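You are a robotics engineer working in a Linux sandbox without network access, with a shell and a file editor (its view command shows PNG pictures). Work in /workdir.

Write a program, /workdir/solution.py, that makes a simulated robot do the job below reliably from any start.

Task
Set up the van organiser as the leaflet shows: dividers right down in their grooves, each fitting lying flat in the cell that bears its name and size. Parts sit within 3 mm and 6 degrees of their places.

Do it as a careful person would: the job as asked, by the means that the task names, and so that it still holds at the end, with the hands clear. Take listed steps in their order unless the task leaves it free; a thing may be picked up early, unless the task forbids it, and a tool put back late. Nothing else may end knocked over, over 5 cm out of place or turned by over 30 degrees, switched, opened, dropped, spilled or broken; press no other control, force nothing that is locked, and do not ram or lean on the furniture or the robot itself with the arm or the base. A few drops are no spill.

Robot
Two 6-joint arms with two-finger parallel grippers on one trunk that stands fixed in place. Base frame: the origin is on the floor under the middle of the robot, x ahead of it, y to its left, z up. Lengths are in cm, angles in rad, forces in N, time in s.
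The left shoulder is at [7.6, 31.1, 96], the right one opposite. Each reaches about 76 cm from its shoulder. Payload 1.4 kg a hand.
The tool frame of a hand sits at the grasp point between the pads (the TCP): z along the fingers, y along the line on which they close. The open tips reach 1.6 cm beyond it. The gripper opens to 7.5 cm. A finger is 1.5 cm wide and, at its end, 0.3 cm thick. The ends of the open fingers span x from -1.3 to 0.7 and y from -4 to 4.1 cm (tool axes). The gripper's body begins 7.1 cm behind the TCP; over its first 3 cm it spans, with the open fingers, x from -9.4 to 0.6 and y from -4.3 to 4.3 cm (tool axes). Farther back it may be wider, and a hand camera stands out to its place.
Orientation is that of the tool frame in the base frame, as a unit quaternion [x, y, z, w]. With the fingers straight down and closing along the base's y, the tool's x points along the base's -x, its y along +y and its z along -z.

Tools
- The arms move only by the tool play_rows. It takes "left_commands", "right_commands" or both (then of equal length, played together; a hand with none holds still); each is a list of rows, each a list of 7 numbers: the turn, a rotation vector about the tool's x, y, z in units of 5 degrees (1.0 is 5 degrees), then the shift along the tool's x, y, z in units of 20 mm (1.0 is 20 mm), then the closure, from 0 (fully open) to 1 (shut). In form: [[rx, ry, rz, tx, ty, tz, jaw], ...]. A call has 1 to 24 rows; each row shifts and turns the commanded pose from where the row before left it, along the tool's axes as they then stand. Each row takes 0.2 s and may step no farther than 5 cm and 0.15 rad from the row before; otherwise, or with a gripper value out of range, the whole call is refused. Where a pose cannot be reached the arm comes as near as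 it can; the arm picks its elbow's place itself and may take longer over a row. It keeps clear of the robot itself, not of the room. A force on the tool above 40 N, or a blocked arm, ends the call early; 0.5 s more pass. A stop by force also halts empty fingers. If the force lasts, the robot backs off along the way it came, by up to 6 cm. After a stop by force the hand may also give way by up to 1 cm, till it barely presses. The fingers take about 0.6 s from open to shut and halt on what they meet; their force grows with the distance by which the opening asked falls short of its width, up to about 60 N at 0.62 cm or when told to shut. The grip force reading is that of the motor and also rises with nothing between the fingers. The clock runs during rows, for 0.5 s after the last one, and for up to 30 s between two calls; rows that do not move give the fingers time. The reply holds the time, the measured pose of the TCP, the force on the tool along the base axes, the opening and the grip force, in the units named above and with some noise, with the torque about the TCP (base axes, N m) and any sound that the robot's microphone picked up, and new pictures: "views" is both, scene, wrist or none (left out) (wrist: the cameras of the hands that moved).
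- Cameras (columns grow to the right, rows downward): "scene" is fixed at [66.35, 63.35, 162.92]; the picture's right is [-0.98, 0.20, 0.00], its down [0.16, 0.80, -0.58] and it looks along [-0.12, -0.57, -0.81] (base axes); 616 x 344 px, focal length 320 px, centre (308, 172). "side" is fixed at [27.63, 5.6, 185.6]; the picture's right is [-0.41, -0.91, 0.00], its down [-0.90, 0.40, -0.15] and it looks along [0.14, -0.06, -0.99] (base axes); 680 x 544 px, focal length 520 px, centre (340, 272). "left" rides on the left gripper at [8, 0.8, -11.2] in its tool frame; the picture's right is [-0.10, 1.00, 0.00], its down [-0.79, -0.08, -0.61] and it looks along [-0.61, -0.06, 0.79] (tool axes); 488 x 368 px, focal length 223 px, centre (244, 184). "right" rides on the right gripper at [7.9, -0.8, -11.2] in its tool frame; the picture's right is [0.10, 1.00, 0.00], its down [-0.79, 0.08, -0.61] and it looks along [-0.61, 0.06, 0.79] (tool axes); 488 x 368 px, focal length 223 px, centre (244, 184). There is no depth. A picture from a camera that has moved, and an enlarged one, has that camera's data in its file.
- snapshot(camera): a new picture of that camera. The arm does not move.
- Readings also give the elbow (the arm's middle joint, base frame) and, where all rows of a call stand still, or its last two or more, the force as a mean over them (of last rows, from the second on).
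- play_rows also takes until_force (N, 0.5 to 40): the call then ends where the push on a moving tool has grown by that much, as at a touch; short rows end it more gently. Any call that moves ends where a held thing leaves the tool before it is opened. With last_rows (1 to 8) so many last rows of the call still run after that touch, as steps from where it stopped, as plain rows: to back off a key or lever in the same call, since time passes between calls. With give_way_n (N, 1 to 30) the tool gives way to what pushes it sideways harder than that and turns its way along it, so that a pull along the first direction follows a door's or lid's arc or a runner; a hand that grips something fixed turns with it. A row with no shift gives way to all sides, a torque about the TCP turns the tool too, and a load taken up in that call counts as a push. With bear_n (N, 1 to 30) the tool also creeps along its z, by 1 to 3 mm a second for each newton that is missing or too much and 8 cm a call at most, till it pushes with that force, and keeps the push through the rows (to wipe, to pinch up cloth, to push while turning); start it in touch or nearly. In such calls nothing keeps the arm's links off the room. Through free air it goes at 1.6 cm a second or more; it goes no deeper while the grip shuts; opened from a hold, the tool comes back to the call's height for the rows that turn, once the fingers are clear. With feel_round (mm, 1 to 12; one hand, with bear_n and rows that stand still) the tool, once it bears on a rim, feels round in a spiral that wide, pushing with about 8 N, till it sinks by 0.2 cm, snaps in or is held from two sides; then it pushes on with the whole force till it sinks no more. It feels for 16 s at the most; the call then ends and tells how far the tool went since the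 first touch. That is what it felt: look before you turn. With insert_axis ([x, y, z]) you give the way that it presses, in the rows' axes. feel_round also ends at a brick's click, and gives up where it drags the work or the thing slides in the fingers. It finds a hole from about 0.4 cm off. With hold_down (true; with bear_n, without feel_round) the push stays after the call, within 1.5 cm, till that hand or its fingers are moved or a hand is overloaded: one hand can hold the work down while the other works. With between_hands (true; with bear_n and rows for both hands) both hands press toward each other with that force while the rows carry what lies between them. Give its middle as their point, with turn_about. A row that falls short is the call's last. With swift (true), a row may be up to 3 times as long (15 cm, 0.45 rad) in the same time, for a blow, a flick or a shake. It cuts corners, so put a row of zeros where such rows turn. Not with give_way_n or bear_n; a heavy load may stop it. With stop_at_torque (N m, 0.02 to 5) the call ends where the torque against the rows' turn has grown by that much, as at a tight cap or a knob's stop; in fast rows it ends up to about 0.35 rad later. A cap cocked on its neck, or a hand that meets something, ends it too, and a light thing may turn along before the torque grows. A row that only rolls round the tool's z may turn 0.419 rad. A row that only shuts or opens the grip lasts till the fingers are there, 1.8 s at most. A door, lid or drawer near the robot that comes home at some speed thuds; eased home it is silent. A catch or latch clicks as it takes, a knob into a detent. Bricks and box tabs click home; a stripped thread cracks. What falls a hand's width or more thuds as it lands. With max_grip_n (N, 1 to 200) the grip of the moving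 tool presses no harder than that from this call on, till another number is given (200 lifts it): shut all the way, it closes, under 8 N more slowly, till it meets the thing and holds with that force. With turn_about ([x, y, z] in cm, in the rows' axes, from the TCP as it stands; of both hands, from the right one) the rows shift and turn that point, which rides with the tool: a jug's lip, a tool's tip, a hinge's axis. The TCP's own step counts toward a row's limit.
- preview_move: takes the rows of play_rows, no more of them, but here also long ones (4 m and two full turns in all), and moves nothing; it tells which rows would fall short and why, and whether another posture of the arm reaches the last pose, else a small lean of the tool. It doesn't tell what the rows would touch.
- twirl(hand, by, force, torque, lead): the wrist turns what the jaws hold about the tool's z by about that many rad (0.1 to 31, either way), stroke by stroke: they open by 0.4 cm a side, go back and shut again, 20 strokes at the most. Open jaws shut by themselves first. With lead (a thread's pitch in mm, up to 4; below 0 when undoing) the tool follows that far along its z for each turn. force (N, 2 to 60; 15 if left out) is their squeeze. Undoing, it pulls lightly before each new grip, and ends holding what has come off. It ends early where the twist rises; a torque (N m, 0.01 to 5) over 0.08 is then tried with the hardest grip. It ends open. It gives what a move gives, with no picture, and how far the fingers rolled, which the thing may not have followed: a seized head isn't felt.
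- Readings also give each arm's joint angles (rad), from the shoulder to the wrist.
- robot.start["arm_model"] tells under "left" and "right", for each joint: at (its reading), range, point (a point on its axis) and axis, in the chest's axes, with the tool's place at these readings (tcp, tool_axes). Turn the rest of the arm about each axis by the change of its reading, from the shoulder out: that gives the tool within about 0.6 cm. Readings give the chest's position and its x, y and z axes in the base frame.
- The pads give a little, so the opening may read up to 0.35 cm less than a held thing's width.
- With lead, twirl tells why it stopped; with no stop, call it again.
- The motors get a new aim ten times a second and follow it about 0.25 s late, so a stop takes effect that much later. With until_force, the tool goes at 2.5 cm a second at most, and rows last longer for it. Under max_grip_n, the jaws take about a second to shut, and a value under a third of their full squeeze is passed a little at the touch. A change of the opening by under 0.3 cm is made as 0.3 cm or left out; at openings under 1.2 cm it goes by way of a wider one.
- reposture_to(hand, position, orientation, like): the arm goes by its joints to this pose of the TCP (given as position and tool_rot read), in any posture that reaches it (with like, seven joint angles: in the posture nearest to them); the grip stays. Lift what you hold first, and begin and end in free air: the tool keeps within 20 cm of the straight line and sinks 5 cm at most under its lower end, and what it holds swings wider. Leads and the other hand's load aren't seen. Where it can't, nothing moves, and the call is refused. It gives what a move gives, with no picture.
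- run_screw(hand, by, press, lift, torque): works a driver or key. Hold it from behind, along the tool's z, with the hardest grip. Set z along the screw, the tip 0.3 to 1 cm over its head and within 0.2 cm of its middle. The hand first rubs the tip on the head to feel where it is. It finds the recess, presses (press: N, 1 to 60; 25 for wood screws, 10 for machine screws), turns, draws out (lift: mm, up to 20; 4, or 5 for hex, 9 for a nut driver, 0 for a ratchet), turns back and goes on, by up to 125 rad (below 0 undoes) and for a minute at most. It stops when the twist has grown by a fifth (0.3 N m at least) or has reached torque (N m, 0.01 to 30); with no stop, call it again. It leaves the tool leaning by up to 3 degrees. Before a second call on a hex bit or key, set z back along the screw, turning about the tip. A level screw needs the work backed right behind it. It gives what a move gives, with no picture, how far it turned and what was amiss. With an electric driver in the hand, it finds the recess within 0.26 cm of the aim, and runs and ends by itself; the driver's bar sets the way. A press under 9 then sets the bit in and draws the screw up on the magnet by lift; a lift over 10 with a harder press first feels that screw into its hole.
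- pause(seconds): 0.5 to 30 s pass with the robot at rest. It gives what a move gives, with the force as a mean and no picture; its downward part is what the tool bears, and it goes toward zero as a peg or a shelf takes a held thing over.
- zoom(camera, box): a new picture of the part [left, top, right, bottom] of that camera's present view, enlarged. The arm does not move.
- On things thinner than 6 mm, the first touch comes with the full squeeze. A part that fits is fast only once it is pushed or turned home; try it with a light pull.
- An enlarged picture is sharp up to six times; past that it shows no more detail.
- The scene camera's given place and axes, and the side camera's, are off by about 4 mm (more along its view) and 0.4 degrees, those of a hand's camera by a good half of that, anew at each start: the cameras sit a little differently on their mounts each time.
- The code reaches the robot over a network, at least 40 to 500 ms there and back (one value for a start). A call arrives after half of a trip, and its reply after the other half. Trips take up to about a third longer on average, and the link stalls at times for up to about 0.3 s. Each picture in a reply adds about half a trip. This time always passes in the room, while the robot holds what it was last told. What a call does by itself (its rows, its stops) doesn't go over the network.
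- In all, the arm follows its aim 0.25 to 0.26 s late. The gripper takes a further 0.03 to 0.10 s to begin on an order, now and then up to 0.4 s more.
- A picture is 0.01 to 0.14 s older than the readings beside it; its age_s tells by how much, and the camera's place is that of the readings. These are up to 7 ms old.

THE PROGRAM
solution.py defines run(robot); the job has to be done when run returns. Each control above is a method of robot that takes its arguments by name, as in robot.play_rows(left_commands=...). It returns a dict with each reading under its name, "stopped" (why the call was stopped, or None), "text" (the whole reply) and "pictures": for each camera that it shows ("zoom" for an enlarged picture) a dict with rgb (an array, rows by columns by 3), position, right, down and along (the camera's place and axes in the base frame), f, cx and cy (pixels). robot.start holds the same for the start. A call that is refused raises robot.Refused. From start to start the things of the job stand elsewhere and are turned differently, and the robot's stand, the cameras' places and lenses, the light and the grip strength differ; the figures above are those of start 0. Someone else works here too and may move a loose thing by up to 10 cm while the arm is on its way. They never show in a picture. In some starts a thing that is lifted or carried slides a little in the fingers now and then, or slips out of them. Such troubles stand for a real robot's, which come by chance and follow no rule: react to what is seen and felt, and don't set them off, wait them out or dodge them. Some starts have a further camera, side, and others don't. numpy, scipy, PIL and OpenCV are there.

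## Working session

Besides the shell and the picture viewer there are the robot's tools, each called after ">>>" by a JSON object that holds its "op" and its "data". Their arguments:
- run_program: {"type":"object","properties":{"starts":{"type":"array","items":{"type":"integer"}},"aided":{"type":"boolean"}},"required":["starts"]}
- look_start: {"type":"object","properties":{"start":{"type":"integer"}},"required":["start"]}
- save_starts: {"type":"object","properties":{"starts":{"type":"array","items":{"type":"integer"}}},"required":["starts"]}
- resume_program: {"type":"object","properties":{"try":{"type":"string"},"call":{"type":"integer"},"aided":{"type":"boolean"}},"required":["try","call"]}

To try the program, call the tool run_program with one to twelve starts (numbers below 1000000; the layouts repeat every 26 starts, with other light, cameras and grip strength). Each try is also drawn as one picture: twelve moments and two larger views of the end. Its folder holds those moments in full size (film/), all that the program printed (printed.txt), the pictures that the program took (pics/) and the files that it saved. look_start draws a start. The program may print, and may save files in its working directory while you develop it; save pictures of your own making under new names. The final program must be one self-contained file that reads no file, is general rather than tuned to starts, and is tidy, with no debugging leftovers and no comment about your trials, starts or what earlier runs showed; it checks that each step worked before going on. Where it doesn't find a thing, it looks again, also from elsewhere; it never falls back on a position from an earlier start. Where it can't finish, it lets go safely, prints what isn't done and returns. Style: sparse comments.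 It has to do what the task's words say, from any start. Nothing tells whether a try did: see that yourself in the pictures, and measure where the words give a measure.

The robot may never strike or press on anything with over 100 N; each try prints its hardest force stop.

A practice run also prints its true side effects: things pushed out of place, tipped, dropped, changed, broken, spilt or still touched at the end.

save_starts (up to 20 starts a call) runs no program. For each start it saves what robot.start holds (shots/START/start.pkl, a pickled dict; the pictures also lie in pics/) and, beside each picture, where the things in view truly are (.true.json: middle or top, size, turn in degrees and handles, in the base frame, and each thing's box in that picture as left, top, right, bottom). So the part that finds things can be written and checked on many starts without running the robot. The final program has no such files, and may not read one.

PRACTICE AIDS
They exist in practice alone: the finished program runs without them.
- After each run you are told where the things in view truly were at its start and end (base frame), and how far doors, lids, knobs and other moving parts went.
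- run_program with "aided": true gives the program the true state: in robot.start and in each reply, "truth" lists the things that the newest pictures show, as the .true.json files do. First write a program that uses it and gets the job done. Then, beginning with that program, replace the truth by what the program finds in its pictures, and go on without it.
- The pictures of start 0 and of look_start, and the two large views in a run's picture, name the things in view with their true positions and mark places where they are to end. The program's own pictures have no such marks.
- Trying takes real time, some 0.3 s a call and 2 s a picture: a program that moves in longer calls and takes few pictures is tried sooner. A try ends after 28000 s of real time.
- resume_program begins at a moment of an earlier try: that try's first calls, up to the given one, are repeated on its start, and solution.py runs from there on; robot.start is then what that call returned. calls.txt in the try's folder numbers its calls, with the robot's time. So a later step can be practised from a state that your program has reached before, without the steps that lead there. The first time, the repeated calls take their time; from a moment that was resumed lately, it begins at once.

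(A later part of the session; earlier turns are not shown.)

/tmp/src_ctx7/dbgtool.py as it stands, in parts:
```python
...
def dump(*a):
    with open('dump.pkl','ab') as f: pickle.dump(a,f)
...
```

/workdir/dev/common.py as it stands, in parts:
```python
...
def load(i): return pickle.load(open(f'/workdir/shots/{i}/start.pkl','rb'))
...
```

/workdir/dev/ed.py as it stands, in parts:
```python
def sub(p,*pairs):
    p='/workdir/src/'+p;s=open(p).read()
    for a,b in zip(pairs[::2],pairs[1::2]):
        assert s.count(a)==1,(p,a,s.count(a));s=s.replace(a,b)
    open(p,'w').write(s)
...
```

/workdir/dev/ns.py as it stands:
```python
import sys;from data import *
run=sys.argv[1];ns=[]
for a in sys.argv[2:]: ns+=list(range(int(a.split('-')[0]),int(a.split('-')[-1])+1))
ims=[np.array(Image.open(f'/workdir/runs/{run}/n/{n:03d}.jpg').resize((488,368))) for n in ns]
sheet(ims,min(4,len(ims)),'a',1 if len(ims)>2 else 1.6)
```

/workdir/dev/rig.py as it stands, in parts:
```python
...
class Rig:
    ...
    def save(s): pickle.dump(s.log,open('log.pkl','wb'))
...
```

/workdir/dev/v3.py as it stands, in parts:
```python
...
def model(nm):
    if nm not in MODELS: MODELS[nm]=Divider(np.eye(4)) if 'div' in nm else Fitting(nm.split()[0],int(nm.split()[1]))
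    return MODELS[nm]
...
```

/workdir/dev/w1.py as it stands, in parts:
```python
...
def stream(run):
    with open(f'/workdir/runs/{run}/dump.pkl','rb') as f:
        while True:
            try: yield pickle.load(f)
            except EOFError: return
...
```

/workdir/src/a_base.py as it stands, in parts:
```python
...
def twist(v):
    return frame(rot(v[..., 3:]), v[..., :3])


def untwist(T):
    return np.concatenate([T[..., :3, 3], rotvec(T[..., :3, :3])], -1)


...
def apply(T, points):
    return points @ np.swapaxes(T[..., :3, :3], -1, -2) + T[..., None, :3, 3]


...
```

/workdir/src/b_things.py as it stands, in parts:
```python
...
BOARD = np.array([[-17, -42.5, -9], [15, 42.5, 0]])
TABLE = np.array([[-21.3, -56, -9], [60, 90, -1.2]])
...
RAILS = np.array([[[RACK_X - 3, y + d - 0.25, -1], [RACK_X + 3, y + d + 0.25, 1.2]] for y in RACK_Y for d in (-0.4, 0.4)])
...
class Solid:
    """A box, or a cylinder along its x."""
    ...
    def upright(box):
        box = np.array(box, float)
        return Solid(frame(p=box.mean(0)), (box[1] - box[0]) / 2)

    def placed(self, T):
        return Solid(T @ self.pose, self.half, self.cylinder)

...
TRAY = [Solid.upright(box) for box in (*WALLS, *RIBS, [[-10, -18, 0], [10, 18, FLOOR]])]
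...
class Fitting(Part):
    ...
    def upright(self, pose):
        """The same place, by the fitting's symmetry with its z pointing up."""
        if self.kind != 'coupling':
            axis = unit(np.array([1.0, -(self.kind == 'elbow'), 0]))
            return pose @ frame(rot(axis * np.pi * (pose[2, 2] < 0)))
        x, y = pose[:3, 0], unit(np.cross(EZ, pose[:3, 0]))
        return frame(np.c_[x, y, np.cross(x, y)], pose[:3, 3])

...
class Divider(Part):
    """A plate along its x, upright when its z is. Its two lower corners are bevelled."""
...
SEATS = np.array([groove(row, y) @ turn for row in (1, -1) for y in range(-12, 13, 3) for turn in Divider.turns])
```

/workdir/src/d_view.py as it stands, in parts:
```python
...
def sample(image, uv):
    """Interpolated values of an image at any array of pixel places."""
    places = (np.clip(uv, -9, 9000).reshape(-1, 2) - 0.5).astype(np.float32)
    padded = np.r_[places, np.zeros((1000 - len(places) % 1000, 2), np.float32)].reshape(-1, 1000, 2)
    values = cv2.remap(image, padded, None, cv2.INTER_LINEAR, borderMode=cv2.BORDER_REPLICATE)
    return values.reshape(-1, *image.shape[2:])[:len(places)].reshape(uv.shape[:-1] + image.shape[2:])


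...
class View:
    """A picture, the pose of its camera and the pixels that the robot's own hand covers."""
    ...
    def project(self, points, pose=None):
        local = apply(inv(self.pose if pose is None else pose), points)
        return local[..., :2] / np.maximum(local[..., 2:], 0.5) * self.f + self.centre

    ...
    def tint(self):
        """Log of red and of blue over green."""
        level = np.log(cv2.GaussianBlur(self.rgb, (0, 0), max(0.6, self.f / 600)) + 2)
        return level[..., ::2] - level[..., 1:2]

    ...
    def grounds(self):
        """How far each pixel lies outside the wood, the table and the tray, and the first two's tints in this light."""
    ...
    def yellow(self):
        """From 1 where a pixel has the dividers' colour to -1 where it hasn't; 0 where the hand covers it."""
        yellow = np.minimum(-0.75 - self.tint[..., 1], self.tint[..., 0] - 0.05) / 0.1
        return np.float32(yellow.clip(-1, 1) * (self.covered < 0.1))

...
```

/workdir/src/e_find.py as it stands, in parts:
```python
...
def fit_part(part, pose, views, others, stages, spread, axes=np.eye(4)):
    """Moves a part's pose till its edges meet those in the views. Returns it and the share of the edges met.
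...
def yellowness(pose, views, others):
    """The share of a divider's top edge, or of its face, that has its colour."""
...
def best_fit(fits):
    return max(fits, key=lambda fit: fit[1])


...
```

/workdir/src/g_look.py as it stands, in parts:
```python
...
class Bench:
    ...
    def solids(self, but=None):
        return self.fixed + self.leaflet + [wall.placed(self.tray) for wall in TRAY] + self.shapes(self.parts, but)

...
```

```bash
cd /workdir && python3 dev/ns.py 033_start157 158-159 164-167; grep "inspect divider" runs/033_start157/log.txt | awk '{print $4}' | tr '\n' ' '; for r in runs/033_* runs/029_*; do echo $r $(awk '/^ROUND/{n++} n>=2 && /inspect divider/{print $4}' $r/log.txt | sed -n '1~2p' | head -6); done
```

```text
0.90 0.90 0.90 0.90 0.93 0.93 0.89 0.89 0.81 0.81 0.93 0.93 0.83 0.83 0.85 0.85 0.77 0.77 0.87 0.87 0.82 0.82 0.84 0.84 0.81 0.81 0.89 0.89 0.82 0.82 0.56 0.56 0.67 0.67 0.76 0.76 0.75 0.75 0.59 0.59 runs/033_start133 0.79 0.90 0.73 0.92 0.80 0.85
runs/033_start146 1.08 1.05 0.97 1.04 1.07 0.95
runs/033_start153 1.07 0.94 0.96 0.90 1.05 0.94
runs/033_start154 0.81 0.97 0.85 0.81 0.85 1.05
runs/033_start155 0.89 1.02 0.74 0.75 0.83 0.95
runs/033_start156 1.05 1.06 1.08 0.97 1.00 1.05
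runs/033_start157 0.82 0.56 0.67 0.76 0.75 0.59
runs/033_start163 1.05 1.07 1.08 1.08 0.96 1.00
runs/033_start164 1.03 0.84 0.78 1.08 0.96 0.88
runs/033_start167 1.02 0.77 0.79 1.08 0.93 0.94
runs/033_start170 1.05 0.86 1.04 0.94 0.99 0.92
runs/033_start171 0.97 0.99 1.08 0.97 1.05 1.05
runs/029_start111 1.08 1.02 1.07 1.08 0.94 1.08
runs/029_start125 0.92 1.03 1.08 0.97 0.93 1.08
runs/029_start132 0.87 0.72 0.83 1.05 0.81 1.03
runs/029_start133 0.79 0.89 0.84 0.92 0.93 0.82
runs/029_start134 0.79 1.08 0.93 1.01 0.85 0.93
runs/029_start135 1.08 1.08 1.05 0.85 0.97 1.02
runs/029_start136 0.90 0.89 1.06 0.87 0.99 0.90
runs/029_start139 1.03 0.87 0.90 0.95 0.95 1.02
runs/029_start142 1.05 0.93 0.89 1.06 1.06 0.98
runs/029_start143 1.06 1.05 1.07 0.95 0.97 1.07
runs/029_start146 1.02 1.03 1.07 1.04 0.95 0.93
runs/029_start152 1.03 1.08 1.03 0.95 1.05 0.96
```

View /workdir/view/a.png

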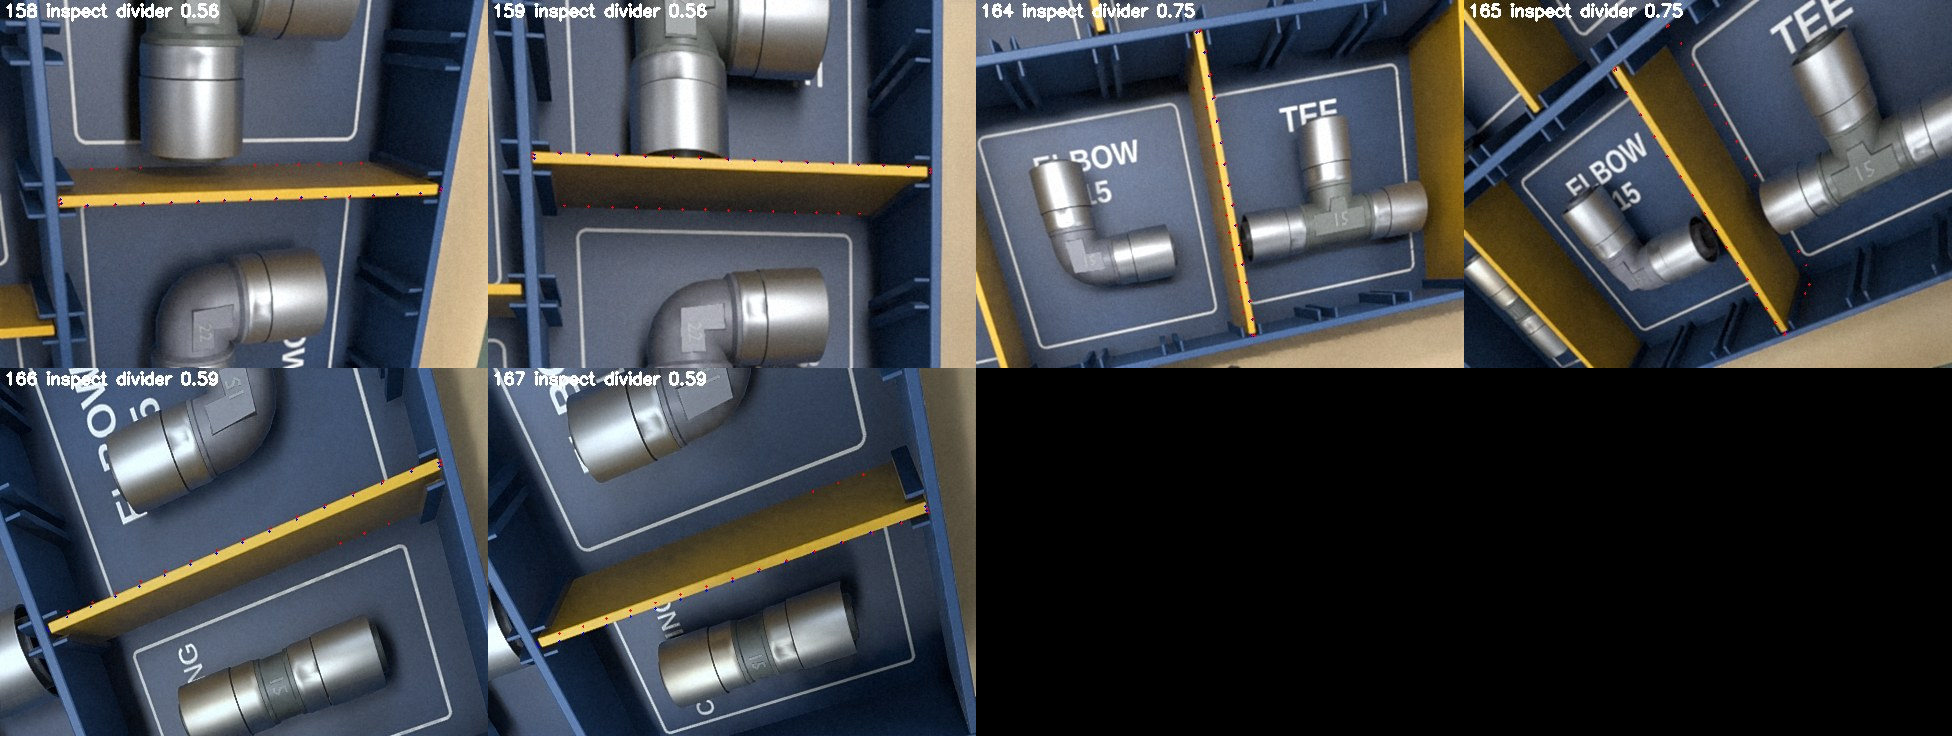

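```bash
cd /workdir && cat > dev/w4.py <<'E'
from v3 import *
import builtins;builtins.dbg=lambda *a:None
def stream(run):
    with open(f'/workdir/runs/{run}/dump.pkl','rb') as f:
        while True:
            try: yield pickle.load(f)
            except EOFError: return
ims=[]
for d in stream('033_start157'):
    if d[0]=='note' and d[6] in (158,159,166,167):
        _,pic,pose,mount,width,truth,n,tag,name,p0,P,share,others=d
        v=View(pic,pose,mount,width);f=model(name)
        sol=list(TRAY)+[s for nm,p in others if p is not None for s in model(nm).solids(p)]
        top=apply(P,np.linspace([-4.3, 0, 1.8], [4.3, 0, 1.8], 8));uv=v.project(top)
        print(n,sample(v.rgb,uv)[3],sample(v.tint,uv).T,yellowness(P,[v],sol),fit_part(f,P,[v],sol,YELLOW[3:5],TOPPLED/4)[1])
        uv=v.project(apply(P,Divider.points[::3]));print(sample(v.tint,uv).T)
        ims.append(np.vstack([v.rgb,np.repeat((v.yellow[...,None]+1)*127,3,-1)]))
Image.fromarray(np.hstack(ims).clip(0,255).astype(np.uint8)).save('/workdir/view/a.png')
E
python3 dev/w4.py
```

```text
158 [239.42 195.14  81.57] [[ 0.2   0.2   0.2   0.2   0.21  0.2   0.19  0.2 ]
 [-0.82 -0.79 -0.8  -0.85 -0.93 -0.99 -1.03 -1.11]] 1.0 0.7962962962962963
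[[-0.27  0.21  0.22  0.22  0.1   0.19  0.24  0.2   0.16  0.2   0.23  0.2   0.17  0.21]
 [ 0.32 -0.84 -0.41 -0.48 -0.15 -0.81 -0.58 -0.34 -0.2  -0.96 -0.33 -0.35 -0.25 -1.12]]
159 [246.45 207.36 120.45] [[ 0.19  0.17  0.16  0.17  0.16  0.16  0.18  0.19]
 [-0.73 -0.61 -0.56 -0.54 -0.56 -0.6  -0.68 -0.77]] 0.2 0.1879032258064516
[[-0.85  0.2   0.24  0.2   0.07  0.17  0.21  0.17  0.1   0.17  0.23  0.2   0.17  0.19]
 [ 0.57 -0.79 -0.39 -0.3  -0.05 -0.57 -0.51 -0.29 -0.06 -0.63 -0.48 -0.33 -0.21 -0.8 ]]
166 [227.74 196.5   95.62] [[ 0.16  0.15  0.14  0.14  0.12  0.12  0.11  0.13]
 [-0.92 -0.89 -0.83 -0.7  -0.64 -0.6  -0.55 -0.65]] 0.45 0.34
[[-0.6   0.17  0.16  0.13  0.09  0.15  0.17  0.14  0.11  0.12  0.15  0.14  0.11  0.13]
 [ 0.46 -0.94 -0.4  -0.34 -0.17 -0.79 -0.52 -0.34 -0.15 -0.62 -0.46 -0.31 -0.25 -0.66]]
167 [193.01 161.75  63.12] [[ 0.18  0.19  0.19  0.18  0.17  0.16  0.18  0.2 ]
 [-0.93 -1.05 -1.04 -0.93 -0.78 -0.84 -0.97 -1.28]] 1.0 0.716852698069576
[[-0.8   0.19  0.19  0.18  0.15  0.18  0.18  0.16  0.12  0.21  0.17  0.16  0.07  0.13]
 [ 0.55 -1.08 -0.75 -0.62 -0.45 -0.96 -0.83 -0.59 -0.39 -1.05 -0.59 -0.51 -0.14 -0.46]]
```

View /workdir/view/a.png

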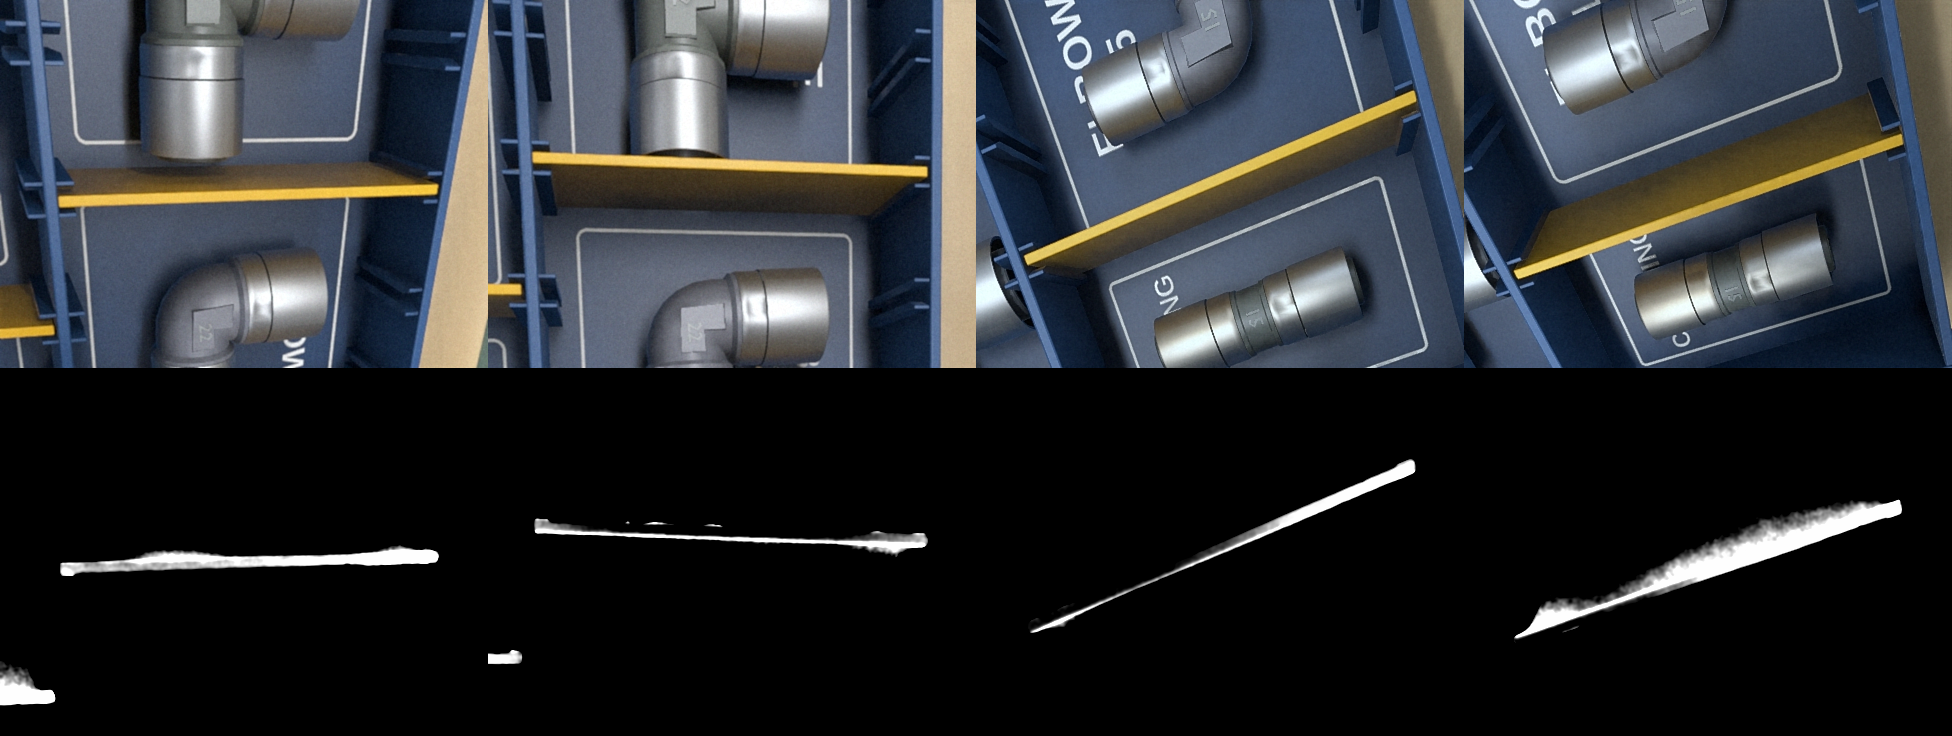

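```bash
cd /workdir && cp src/d_view.py /tmp/d_view_old.py && python3 - <<'E'
import sys;sys.path.insert(0,'dev')
from ed import *
sub('d_view.py',"""        yellow = np.minimum(-0.75 - self.tint[..., 1], self.tint[..., 0] - 0.05) / 0.1
""","""        least = np.where(self.grounds[0][2] < -0.4, 0.5, 0.75)  # glare bleaches them, but in the tray there is no wood
        yellow = np.minimum(-least - self.tint[..., 1], self.tint[..., 0] - 0.05) / 0.1
""")
E
grep -n "yellow" src/*.py | grep -v "^src/e_find" ; cat > dev/w5.py <<'E'
from v3 import *
import glob,os,importlib.util,builtins
builtins.dbg=lambda *a:None
spec=importlib.util.spec_from_file_location('old','/tmp/d_view_old.py');old=importlib.util.module_from_spec(spec);spec.loader.exec_module(old)
def stream(run):
    with open(f'/workdir/runs/{run}/dump.pkl','rb') as f:
        while True:
            try: yield pickle.load(f)
            except EOFError: return
rng=np.random.default_rng(1);R={}
fixed=[Solid.upright(b) for b in (BOARD,TABLE,*RAILS)]+list(TRAY);f=model('divider')
for run in ['033_start157','033_start133','033_start155','029_start132','033_start164','033_start171','033_start146']:
    prev=None
    for d in stream(run):
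        if d[0]=='note' and 'div' in d[8]:
            _,pic,pose,mount,width,truth,n,tag,name,p0,P,share,others=d
            sol=fixed+[s for nm,p in others if p is not None for s in model(nm).solids(p)]
            if tag=='inspect':
                if prev is None: prev=(pic,pose,mount,width);continue
                pics=[prev,(pic,pose,mount,width)];prev=None
                if abs(P[1,3])>18: continue
                P=SEATS[gap(SEATS,P)[0].argmin()] if 0 else min(SEATS,key=lambda s:norm(untwist(inv(s)@P)))
                jobs=[('seat',P,YELLOW[3:5],TOPPLED/4),('free',P@twist(rng.normal(0,1,6)*[.1,.3,.3,.05,.05,.03]),ROUGH+YELLOW[:5],TOPPLED)]
            elif tag=='grip':
                pics=[(pic,pose,mount,width)];st=P@twist(rng.normal(0,1,6)*[.3,0,.3,0,.08,0]);jobs=[('grip',st,YELLOW[2:],IN_PLANE),('griprough',st,ROUGH+YELLOW[2:],IN_PLANE)]
            else: continue
            for key,st,stages,spread in jobs:
                row=[]
                for V in (old.View,View):
                    Q,s=fit_part(f,st,[V(*p) for p in pics],sol,stages,spread)
                    row+=[norm(apply(Q,f.points)-apply(P,f.points),axis=1).max(),s]
                R.setdefault((key,run),[]).append(row)
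for k in sorted(R):
    r=np.array(R[k]);print(k,len(r),'old err %.2f/%.2f share %.2f/%.2f   new err %.2f/%.2f share %.2f/%.2f'%(np.median(r[:,0]),r[:,0].max(),r[:,1].mean(),r[:,1].min(),np.median(r[:,2]),r[:,2].max(),r[:,3].mean(),r[:,3].min()))
E
time python3 dev/w5.py; cat /tmp/w2a.txt
```

```text
src/b_things.py:322:        return view.yellow
src/d_view.py:105:        yellower = np.where(outside[0] < 0.5, wood[..., 1], any_wood[1]) - self.tint[..., 1]
src/d_view.py:106:        grey = np.minimum(grey, (0.15 - yellower) / 0.05).clip(-1, 1)
src/d_view.py:111:    def yellow(self):
src/d_view.py:114:        yellow = np.minimum(-least - self.tint[..., 1], self.tint[..., 0] - 0.05) / 0.1
src/d_view.py:115:        return np.float32(yellow.clip(-1, 1) * (self.covered < 0.1))
('free', '029_start132') 13 old err 0.27/0.64 share 0.85/0.70   new err 0.26/1.03 share 0.95/0.86
('free', '033_start133') 12 old err 0.27/0.58 share 0.82/0.72   new err 0.34/0.59 share 0.95/0.88
('free', '033_start146') 12 old err 0.16/0.34 share 0.93/0.77   new err 0.17/0.34 share 0.96/0.77
('free', '033_start155') 13 old err 0.27/0.77 share 0.82/0.71   new err 0.27/0.94 share 0.93/0.83
('free', '033_start157') 14 old err 0.44/0.69 share 0.72/0.36   new err 0.26/1.06 share 0.91/0.78
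('free', '033_start164') 12 old err 0.21/0.51 share 0.87/0.66   new err 0.19/0.43 share 0.94/0.78
('free', '033_start171') 12 old err 0.31/0.35 share 0.95/0.88   new err 0.31/0.34 share 0.98/0.91
('grip', '029_start132') 21 old err 0.02/1.02 share 0.79/0.58   new err 0.02/1.02 share 0.82/0.62
('grip', '033_start133') 21 old err 0.01/0.25 share 0.80/0.57   new err 0.01/0.25 share 0.83/0.60
('grip', '033_start146') 18 old err 0.01/1.02 share 0.80/0.50   new err 0.01/1.02 share 0.80/0.50
('grip', '033_start155') 24 old err 0.01/0.97 share 0.80/0.52   new err 0.01/0.97 share 0.82/0.52
('grip', '033_start157') 24 old err 0.01/0.84 share 0.75/0.43   new err 0.01/0.84 share 0.81/0.64
('grip', '033_start164') 18 old err 0.01/1.12 share 0.78/0.43   new err 0.01/1.12 share 0.79/0.43
('grip', '033_start171') 21 old err 0.01/0.55 share 0.85/0.69   new err 0.01/0.56 share 0.86/0.70
('griprough', '029_start132') 21 old err 0.01/0.08 share 0.80/0.71   new err 0.02/0.09 share 0.83/0.73
('griprough', '033_start133') 21 old err 0.01/0.25 share 0.80/0.57   new err 0.01/0.26 share 0.83/0.60
('griprough', '033_start146') 18 old err 0.01/0.04 share 0.82/0.72   new err 0.01/0.05 share 0.83/0.76
('griprough', '033_start155') 24 old err 0.01/0.06 share 0.83/0.71   new err 0.01/0.05 share 0.85/0.76
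('griprough', '033_start157') 24 old err 0.01/0.08 share 0.77/0.55   new err 0.01/0.14 share 0.83/0.70
('griprough', '033_start164') 18 old err 0.01/0.06 share 0.81/0.76   new err 0.01/0.06 share 0.82/0.78
('griprough', '033_start171') 21 old err 0.01/0.02 share 0.86/0.82   new err 0.01/0.02 share 0.87/0.82
('seat', '029_start132') 13 old err 0.08/0.12 share 0.83/0.58   new err 0.08/0.12 share 0.94/0.72
('seat', '033_start133') 12 old err 0.09/0.13 share 0.74/0.54   new err 0.10/0.14 share 0.90/0.81
('seat', '033_start146') 12 old err 0.10/0.16 share 0.95/0.88   new err 0.10/0.17 share 1.00/0.98
('seat', '033_start155') 13 old err 0.18/0.32 share 0.77/0.32   new err 0.21/0.33 share 0.93/0.81
('seat', '033_start157') 14 old err 0.10/0.13 share 0.65/0.35   new err 0.10/0.13 share 0.90/0.73
('seat', '033_start164') 12 old err 0.15/0.23 share 0.87/0.68   new err 0.16/0.23 share 0.96/0.86
('seat', '033_start171') 12 old err 0.25/0.33 share 0.90/0.40   new err 0.26/0.35 share 0.97/0.76
026_start0 8 []
026_start11 8 []
026_start2 8 []
026_start39 8 []
026_start4 8 []
026_start48 8 []
026_start49 8 []
026_start5 8 []
026_start6 8 []
026_start9 8 []
027_start29 8 []
027_start33 8 []
027_start38 8 []
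027_start40 8 []
real	3m16.529s
user	2m27.401s
sys	0m15.730s
```

```bash
cd /workdir && cat > dev/w6.py <<'E'
from v3 import *
import glob,os,importlib.util,builtins
builtins.dbg=lambda *a:None
spec=importlib.util.spec_from_file_location('old','/tmp/d_view_old.py');old=importlib.util.module_from_spec(spec);spec.loader.exec_module(old)
def stream(run):
    with open(f'/workdir/runs/{run}/dump.pkl','rb') as f:
        while True:
            try: yield pickle.load(f)
            except EOFError: return
fixed=[Solid.upright(b) for b in (BOARD,TABLE,*RAILS)];f=model('divider')
if not os.path.exists('/tmp/divpairs.pkl'):
    out=[]
    for run in sorted(os.path.basename(p) for p in glob.glob('/workdir/runs/029_*')+glob.glob('/workdir/runs/033_*')):
        prev=None
        for d in stream(run):
            if d[0]=='note' and 'div' in d[8] and d[7]=='inspect':
                _,pic,pose,mount,width,truth,n,tag,name,p0,P,share,others=d
                if prev is None or prev[1]!=share: prev=(pic,pose,mount,width),share;continue
                if abs(P[1,3])<18 and abs(P[0,3])<9: out.append((run,n,[prev[0],(pic,pose,mount,width)],p0,P,others))
                prev=None
    pickle.dump(out,open('/tmp/divpairs.pkl','wb'))
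R=[]
for run,n,pics,p0,P,others in pickle.load(open('/tmp/divpairs.pkl','rb')):
    seat=min(SEATS,key=lambda s:norm(untwist(inv(s)@p0)));tray=p0@inv(seat)
    if abs(tray[2,3])>0.01 or abs(tray[2,2]-1)>1e-4: continue
    sol=fixed+[s.placed(tray) for s in TRAY]+[s for nm,p in others if p is not None for s in model(nm).solids(p)];row=[]
    for V in (View,):
        views=[V(*p,tray) for p in pics]
        starts = [(p0, s + YELLOW[:5]) for s in ([], ROUGH)] + [(p0, YELLOW[3:5])]
        fits = [fit_part(f, start, views, sol, stages, TOPPLED) for start, stages in starts]
        Q,s=fit_part(f,p0,views,sol,YELLOW[3:5],TOPPLED/4);fits.append((Q,s+.08))
        Q,s=best_fit(fits);row+=[(np.abs(untwist(inv(p0)@Q))/(0.8, 0.4, 0.25, 0.2, 0.05, 0.1)).max(),s]
    row+=[(np.abs(untwist(inv(p0)@P))/(0.8, 0.4, 0.25, 0.2, 0.05, 0.1)).max()]
    if max(row[0],row[2])>0.8 or row[1]<0.75: print(run,n,np.round(row,2),untwist(inv(p0)@Q).round(2),np.round([s for _,s in fits],2),flush=True)
    R.append(row)
R=np.array(R);print(len(R),'new',(R[:,0]>1).sum(),R[:,1].min(),'old',(R[:,2]>1).sum())
E
time timeout 570 python3 dev/w6.py; cat /tmp/w2a.txt | tail -9
```

```text
029_start132 153 [1.42 0.9  0.76] [-0.02  0.48  0.17  0.28 -0.    0.  ] [0.87 0.9  0.79 0.87]
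029_start139 155 [1.45 0.91 0.18] [-0.01  0.5   0.13  0.29 -0.    0.  ] [0.81 0.91 0.81 0.89]
033_start153 179 [0.19 1.01 0.87] [ 0.03  0.    0.05 -0.    0.   -0.  ] [0.93 0.94 0.93 1.01]
033_start157 36 [0.3  1.06 0.91] [ 0.    0.02 -0.08 -0.   -0.    0.  ] [1.   1.   1.   1.06]
033_start157 75 [0.14 1.01 1.06] [ 0.    0.    0.03 -0.   -0.    0.  ] [0.9  0.9  0.89 1.01]
033_start157 159 [1.44 0.88 0.33] [-0.07  0.49  0.19  0.29 -0.   -0.  ] [0.85 0.88 0.78 0.86]
033_start157 163 [0.15 0.96 1.11] [ 0.01  0.01  0.04 -0.   -0.   -0.  ] [0.87 0.87 0.87 0.96]
033_start157 167 [0.93 0.86 0.65] [-0.03 -0.36  0.12 -0.19 -0.01  0.  ] [0.86 0.75 0.76 0.85]
033_start167 138 [0.3  0.93 0.81] [-0.02 -0.06  0.07 -0.    0.    0.  ] [0.87 0.85 0.85 0.93]
314 new 3 0.8582089552238805 old 2
027_start40 8 []
027_start41 8 []
027_start42 8 []
027_start43 8 []
027_start44 8 []
027_start45 8 []
027_start46 8 []
027_start50 8 []
027_start65 8 []
real	4m2.563s
user	2m52.567s
sys	0m12.268s
```

```bash
cd /workdir && cat src/c_arm.py && sed -n 440,475p runs/033_start163/log.txt | cut -c1-170
```

```text
from b_things import *  #DEV

# ---------------------------------------------------------------- one arm

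class Calibration:
    """Where the tool truly is for given joint readings, learnt from pictures of the tray."""

    # Base in the tray's frame, camera mount, joint zeros, backlash, sag.
    SPREAD = np.r_[[1.5] * 3, rad([0.4, 0.4, 3]), [0.25] * 3, [rad(0.25)] * 3,
                   [rad(2.5)] * 6, [rad(0.06)] * 6, [rad(0.4)] * 3]
    USUAL = np.r_[np.zeros(18), rad([-0.15, -0.07, -0.01, -0.08, -0.17, -0.13, 0.1, 0.15, 0.4])]

    def __init__(self, side, base, mount):
        self.side, self.base0, self.mount0 = side, base, mount
        self.params = self.USUAL
        self.sights = []
        self.local = None

    @property
    def mount(self):
        return self.mount0 @ twist(self.params[6:12])

    @staticmethod
    def offsets(p, q, lean):
        a = np.sin(np.cumsum(q[..., 1:4], -1) - [0, BEND, 0]) * [0.7, 0.6, 0.3]
        load = np.cumsum(a[..., ::-1], -1)[..., ::-1] - [1.0, 0.7, 0.1]
        return p[..., 12:18] + p[..., 18:24] * lean + (p[..., 24:27] * load) @ np.eye(6)[1:4]

    def offset(self, q, lean):
        d = self.offsets(self.params, q, lean)
        if self.local:
            d = d + self.local[1] * np.exp(-dot(q - self.local[0], q - self.local[0]) / 0.2)[..., None]
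        return d

    def shortfall(self, T):
        """By how much a stretched arm falls short, near where that was last seen."""
        if not self.local:
            return 0
        off = T[..., :3, 3] - forward(self.local[0], self.side)[:3, 3]
        return self.local[2] * np.exp(-dot(off, off) / 150)[..., None]

    def tool(self, q, lean=0):
        T = forward(q + self.offset(q, lean), self.side)
        return self.base0 @ twist(self.params[:6]) @ moved(T, self.shortfall(T))

    def joints(self, T, lean=0):
        T = inv(self.base0 @ twist(self.params[:6])) @ T
        q = inverse(moved(T, -self.shortfall(T)), self.side)
        return q - self.offset(q - self.params[12:18], lean)

    def cameras(self, p, q, lean):
        tool = forward(q + self.offsets(p, q, lean), self.side)
        return self.base0 @ twist(p[..., :6]) @ tool @ self.mount0 @ twist(p[..., 6:12])

    def learn(self, q, lean, camera, covariance):
        self.sights.append((q, lean, camera, covariance))
        q, lean, camera, covariance = map(np.array, zip(*self.sights))
        steps = np.r_[np.zeros((1, len(self.SPREAD))), np.diag(self.SPREAD) * 1e-3]
        weight, out = np.ones(len(q)), radial(-self.side * q[:, 0])[0] * 0.9 * stretch(q)[:, None]
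        for _ in range(3):
            miss = untwist(inv(camera) @ self.cameras((self.params + steps)[:, None], q, lean))
            J = np.moveaxis(miss[1:] - miss[0], 0, -1) * 1e3
            play = np.dstack([J[..., 12:18] / self.SPREAD[12:18] * rad(0.12), J[..., :3] @ out[..., None] / self.SPREAD[0]])
            trust = np.linalg.inv(covariance + play @ np.swapaxes(play, 1, 2))
            W = trust * weight[:, None, None]
            H = np.einsum('nia,nij,njb->ab', J, W, J, optimize=True) + np.eye(len(self.SPREAD))
            step = -np.linalg.solve(H, np.einsum('nia,nij,nj->a', J, W, miss[0]) + (self.params - self.USUAL) / self.SPREAD)
            self.params = self.params + step * self.SPREAD
            rest = miss[0] + J @ step
            weight = 1 / (1 + np.einsum('ni,nij,nj->n', rest, trust, rest) / 30)
        pull = trust[-1] @ rest[-1]
        given = -play[-1].T @ pull
        self.local = q[-1], rad(0.12) * given[:6], out[-1] * given[6]
        return pull


class Arm:
    """Moves in joint space and leads each joint by as much as its friction holds it back."""

    def __init__(self, robot, name, base):
        self.robot, self.name = robot, name
        self.side = 1 if name == 'left' else -1
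        self.closure = 0.0
        self.load, self.grip, self.twin, self.astray = None, None, None, False
        self.lag = rad([[-0.3, -2.1, -0.9, -1.3, -1.1, -0.9], [0.3, 1.4, 0.9, 1.15, 1.1, 0.9]])
        self.lean = np.zeros(6)
        self.q = None
        self.read(robot.start)
        self.aim = self.q
        mount = inv(forward(self.q, self.side)) @ camera_pose(robot.start['pictures'][name])
        self.model = Calibration(self.side, base, mount)

    def read(self, reply):
        R = Rotation.from_quat(reply[self.name + '_tool_rot']).as_matrix()
        q = inverse(frame(R, reply[self.name + '_position']), self.side)
        if self.q is not None:
            self.lean = np.clip(self.lean + (q - self.q) / rad(0.25), -1, 1)
        self.q, self.width, self.reply = q, reply[self.name + '_gripper_width'], reply

    @property
    def tool(self):
        return self.model.tool(self.q, self.lean)

    @property
    def shoulder(self):
        return apply(self.model.base0, np.array([[6, 30 * self.side, 96]]))[0]

    @property
    def holding(self):
        return self.load is not None and self.width > 0.06

    def solids(self):
        """The hand and the forearm."""
        tool, half = self.tool, self.width / 2
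        boxes = [[[x0, -half - y, z0], [x1, half + y, z1]] for x0, x1, y, z0, z1 in HAND_BOXES]
        wrist = apply(tool, np.array([[-4.4, 0, -16.6]]))[0]
        elbow = apply(self.model.base0, np.array([self.reply[self.name + '_elbow']]))[0]
        x = unit(elbow - wrist)
        y = unit(np.cross(EZ, x))
        forearm = Solid(frame(np.c_[x, y, np.cross(x, y)], (wrist + elbow) / 2), (norm(elbow - wrist) / 2, 6, 6), True)
        return [forearm] + [Solid.upright(box).placed(tool) for box in (*boxes, *BODY_BOXES)]

    def balls(self):
        """The hand and its load, in the tool's frame."""
        if not self.load:
            return hand_balls(max(self.width, 7.5 * (1 - self.closure)), self.side)
        load = self.load.balls
        return np.r_[hand_balls(self.width, self.side), np.c_[apply(self.grip, load[:, :3]), load[:, 3]]]

    def joints(self, T):
        return self.model.joints(T, self.lean)

    def take(self, part, grip):
        self.load, self.grip = part, grip
        self.carry()

    def carry(self):
        if self.load:
            self.load.pose = self.tool @ self.grip

    def send(self, aims, rest=1, **options):
        """Plays rows through the given joint aims."""
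        rows, marks, pose = [], [], forward(self.aim, self.side)
        for aim in np.clip(np.reshape(aims, (-1, 6)), LIMITS[:, 0] + 0.004, LIMITS[:, 1] - 0.004):
            far, turn = gap(pose, forward(aim, self.side))
            count = int(max(far / 4.2, turn / 0.13)) + 1
            marks += list(np.linspace(self.aim, aim, count + 1)[1:])
            for goal in forward(np.array(marks[-count:]), self.side):
                d = untwist(inv(pose) @ goal)
                rows.append([*map(float, np.r_[np.degrees(d[3:]) / 5, d[:3] / 2]), self.closure])
                pose = goal
            self.aim = aim
        rows += [[0.0] * 6 + [self.closure]] * rest
        marks += [self.aim] * rest
        for i in range(0, len(rows), 24):
            reply = self.robot.play_rows(**{self.name + '_commands': rows[i:i + 24]}, **options)
            self.read(reply)
            self.carry()
            mark, short = marks[i:i + 24][-1], any('out of reach' in key for key in reply)
            if reply['stopped'] or short: dbg('STOP', self.name, reply['stopped'], repr(reply['text'][:900]), self.q, mark)  #DBG
            if reply['stopped'] or short:
                self.reset(self.q + self.lag.mean(0))
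                if reply['stopped']:
                    self.twin.reset(self.twin.aim)
                if reply['stopped'] or (len(rows) > rest and np.abs(mark - self.q).max() > 0.1):
                    raise Trouble('the arm was stopped')
            if self.load and not self.holding:
                dbg('LOST', self.name, repr(reply['text'][:900]))  #DBG
                self.aim = mark
                raise Trouble(f'the {self.load.name} has slipped out')

    def reset(self, aim):
        """Rows count from the pose last commanded. A stop shifts that pose for both hands, so it is set anew."""
        pose = forward(aim, self.side)
        try:
            self.read(self.robot.reposture_to(hand=self.name, position=pose[:3, 3].tolist(), like=np.insert(aim, 2, 0).tolist(),
                                              orientation=Rotation.from_matrix(pose[:3, :3]).as_quat().tolist()))
            self.astray = False
        except self.robot.Refused as refusal:
            dbg('REFUSED', refusal)  #DBG
            self.astray = True
        self.aim = aim
        self.carry()

    def follow(self, path, free=True, **options):
        """Goes through the joint readings in path, one to a row."""
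        path = np.vstack([self.q, path])
        middle, half = self.lag.mean(0), (self.lag[1] - self.lag[0]) / 2
        push = np.clip((self.aim - self.q - middle) / half, -1, 1)
        aims = []
        for a, b in zip(path, path[1:]):
            new = np.clip(push + (b - a) / rad(0.06), -1, 1)
            if not aims and np.abs(new - push).max() > 0.5:
                aims.append(a + middle + half * np.clip(new, np.minimum(push, -0.7), np.maximum(push, 0.7)))
            push = new
            aims.append(b + middle + half * push)
        self.send(aims, **options)
        if free:
            lag = self.aim - self.q
            if np.abs(lag).max() > rad(3.5): dbg('LAG', self.name, np.degrees(lag), self.q)  #DBG
            for k, sign in enumerate((-1, 1)):
                went = (sign * (self.q - path[0]) > rad(0.4)) & (sign * push > 0.99)
                self.lag[k] += 0.4 * went * (1 - stretch(self.q) ** 0.4) * np.clip(lag - self.lag[k], -rad(1), rad(1))

    def line(self, goal, step=1.0, **options):
        start = self.tool
        far, turn = gap(start, goal)
        count = int(max(far, turn * 20) / step) + 1
        self.follow(self.joints(between(start, goal, np.arange(1, count + 1) / count)), **options)

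    def swing(self, q, **options):
        far, turn = gap(forward(self.q, self.side), forward(q, self.side))
        count = int(max(far / 2.6, turn / 0.09, np.abs(q - self.q).max() / 0.1)) + 3
        t = (1 - np.cos(np.pi * np.arange(1, count + 1) / count)) / 2
        self.follow(self.q + t[:, None] * (q - self.q), **options)
        if self.astray:
            self.reset(self.aim)

    def open_to(self, width, rest=2, **options):
        self.closure = float(np.clip(1 - width / 7.5, 0, 1))
        self.send([], rest, **options)

    def nudge(self, goal, point, slack, limit):
        """One small correction of the tool's point towards goal, by as few joints as will do.

        slack is the error that does not matter: along x, y, z and about them. True if no more than that was left.
        """
        poses = self.model.tool(self.q + np.r_[np.zeros((1, 6)), np.eye(6) * 1e-4], self.lean)
        miss = np.c_[apply(goal, point[None]) - apply(poses, point[None])[:, 0],
                     rotvec(goal[:3, :3] @ np.swapaxes(poses[:, :3, :3], 1, 2))] / slack
        if np.abs(miss[0]).max() < 1:
            return True
        if norm(miss[0, :3] * slack[:3]) > limit or norm(miss[0, 3:] * slack[3:]) > limit / 12:
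            dbg('MET', self.name, miss[0] * slack, self.q, np.degrees(self.aim - self.q), self.reply[self.name + '_wrist_force'])  #DBG
            raise Trouble('the hand met something')
        J = (miss[0] - miss[1:]).T / 1e-4
        sets = np.array(list(itertools.product((0, 1), repeat=6))[1:])
        A = J * sets[:, None]
        At = np.swapaxes(A, 1, 2)
        dq = np.linalg.solve(At @ A + np.eye(6) * 100, (At @ miss[0])[..., None])[..., 0]
        scatter = ((J * rad(0.17)) ** 2).sum(0)
        cost = ((miss[0] - dq @ J.T) ** 2).sum(1) + sets @ (0.6 * scatter + 0.03)
        cost += 1e3 * (joint_room(self.q + dq) < 0.005)
        best = cost.argmin()
        dq, used = dq[best], sets[best] > 0
        band = self.lag.mean(0) + np.outer([-0.4, 0.4], self.lag[1] - self.lag[0])
        lag = np.where(used, dq + np.where(dq > 0, self.lag[1], self.lag[0]), np.clip(self.aim - self.q, *band))
        stuck = used & (np.sign(dq) * (self.aim - self.q - lag) > -rad(0.1))
        lag = np.where(stuck, self.aim - self.q + np.sign(dq) * rad(0.12), lag)
        self.send([self.q + lag], 0)
        return False

    def settle(self, goal, point=np.zeros(3), slack=(0.1, 0.1, 0.15, 0.03, 0.03, 0.02), tries=10, limit=2.2):
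        return any(self.nudge(goal, point, np.array(slack), limit) for _ in range(tries))


def camera_pose(picture):
    U, _, V = np.linalg.svd(np.c_[picture['right'], picture['down'], picture['along']])
    return frame(U @ V, picture['position'])

    down [-0.3  0.2  0.7 -0.1  0.  -0.5] [-1.0, -1.5, 2.4]
      look right [ 0.09  0.04 -0.01] [138 159 205 258] 
    131 inspect tee 15 0.88 d [ 0.2 -0.5 -0.  -0.   0.  -0.2] ERR [-0.4  0.  -0.4] yaw -0.1 tilt 0/0 tray [-0.1  0.7] 0.1/0
DONE tee 15 2 1699.1
      look right no tray [0 0 0 0] 
    132 inspect elbow 15 0.94 d [ 0.  -1.5  0.   0.  -0.1  2.6] ERR [ 1.7 -0.5 -0.4] yaw 0.3 tilt 0/0
PUT elbow 15 right 6.4 from [ 12.  -23.9   1. ] to [-6.3  8.7  1.4] w 1.93 skew 0.0 gc 2.5 z [ 0.71 -0.09 -0.7 ] 1706.0
      look right no tray [0 0 0 0] 
    133 home elbow 15 0.83 d [ 3.7  2.3  0.1 -0.1 -0.2 -0.1] ERR [ 5.7  0.9 -0.1] yaw 0.2 tilt 0/0
      look right no tray [0 0 0 0] 
    134 home elbow 15 0.75 d [-2.  -0.5 -0.4  0.1  0.5 -0.3] ERR [ 3.6  0.8 -0.7] yaw -0.1 tilt 0/0
    at [-3.7  1.5 -1.7 -0.2 -0.9 -0.1] False [0.15 1.37 0.67 0.37 1.78 0.37]
    shut 1.77 1.93 [-3.7  1.6 -1.6 -0.2 -1.  -0.1]
LAG right [ 0.07 -4.09  1.54  0.11  0.11 -0.46] [0.15 1.31 0.6  0.52 1.78 0.36]
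LAG right [ 0.48 -4.87  5.94 -1.48  0.72 -0.52] [0.15 1.32 0.42 0.66 1.78 0.36]
      look right [  4.95 -10.15   0.08] [ 56  59 117 142] 
SHOVED -0.928 0.8 -0.056 False
MOVED small tee [-4.9 -1.7  1.4] -> [-6.1 -0.5  1.4] 0 -93.0
MOVED large cross [ 5.2 11.7  1.7] -> [ 4.8 12.3  1.7] 0 -3.0
MOVED large coupling [  5.3 -15.3   1.7] -> [  3.2 -14.8   1.7] 3 -3.0
MOVED large tee [5.2 1.3 1.7] -> [4.1 1.9 1.7] 0 -94.0
MOVED large elbow [ 5.1 -7.8  1.7] -> [ 3.5 -7.1  1.7] 0 -95.0
MOVED small cross [ -4.9 -12.2   1.4] -> [ -6.7 -11.    1.4] 0 -93.0
MOVED van organiser [ 0.1 -0.2  2. ] -> [-1.1  0.8  2. ] 0 -93.0
TROUBLE placing elbow 15 the tray has moved
      look right [ 18.01 -12.26   0.01] [125 149 225 251] 
SHOVED -1.163 0.987 -0.06 True
FIND TRAY [-1.08  0.85  0.  ] False
      look right [-0.27 -0.63  0.13] [ 49  51 110 140] 
    135 grip elbow 15 0.84 d [-1.2 -0.9 -0.3 -0.   1.1  1.5] ERR [-0.7  1.4  0.1] yaw -1.0 tilt 2/1 tray [0.3 0.7] -3.3/-3
      look right no tray [0 0 0 0] 
    136 grip elbow 15 0.70 d [ 0.   0.1  0.1 -0.1 -0.3 -0.1] ERR [-0.8  0.8  0.6] yaw -0.9 tilt 1/1 tray [0.3 0.7] -3.3/-3
    down [-0.1  0.4  0.1  0.1 -0.2  0.5] [2.1, 2.2, 2.0]
      look left [-0.13  0.36 -0.5 ] [180 180 284 284] 
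    137 inspect elbow 15 0.87 d [ 0.3  0.8 -0.   0.  -0.   1.7] ERR [-0.   1.7 -0.4] yaw 0.3 tilt 0/0 tray [0.2 0.6] -3.4/-3
DONE elbow 15 1 1795.3
```

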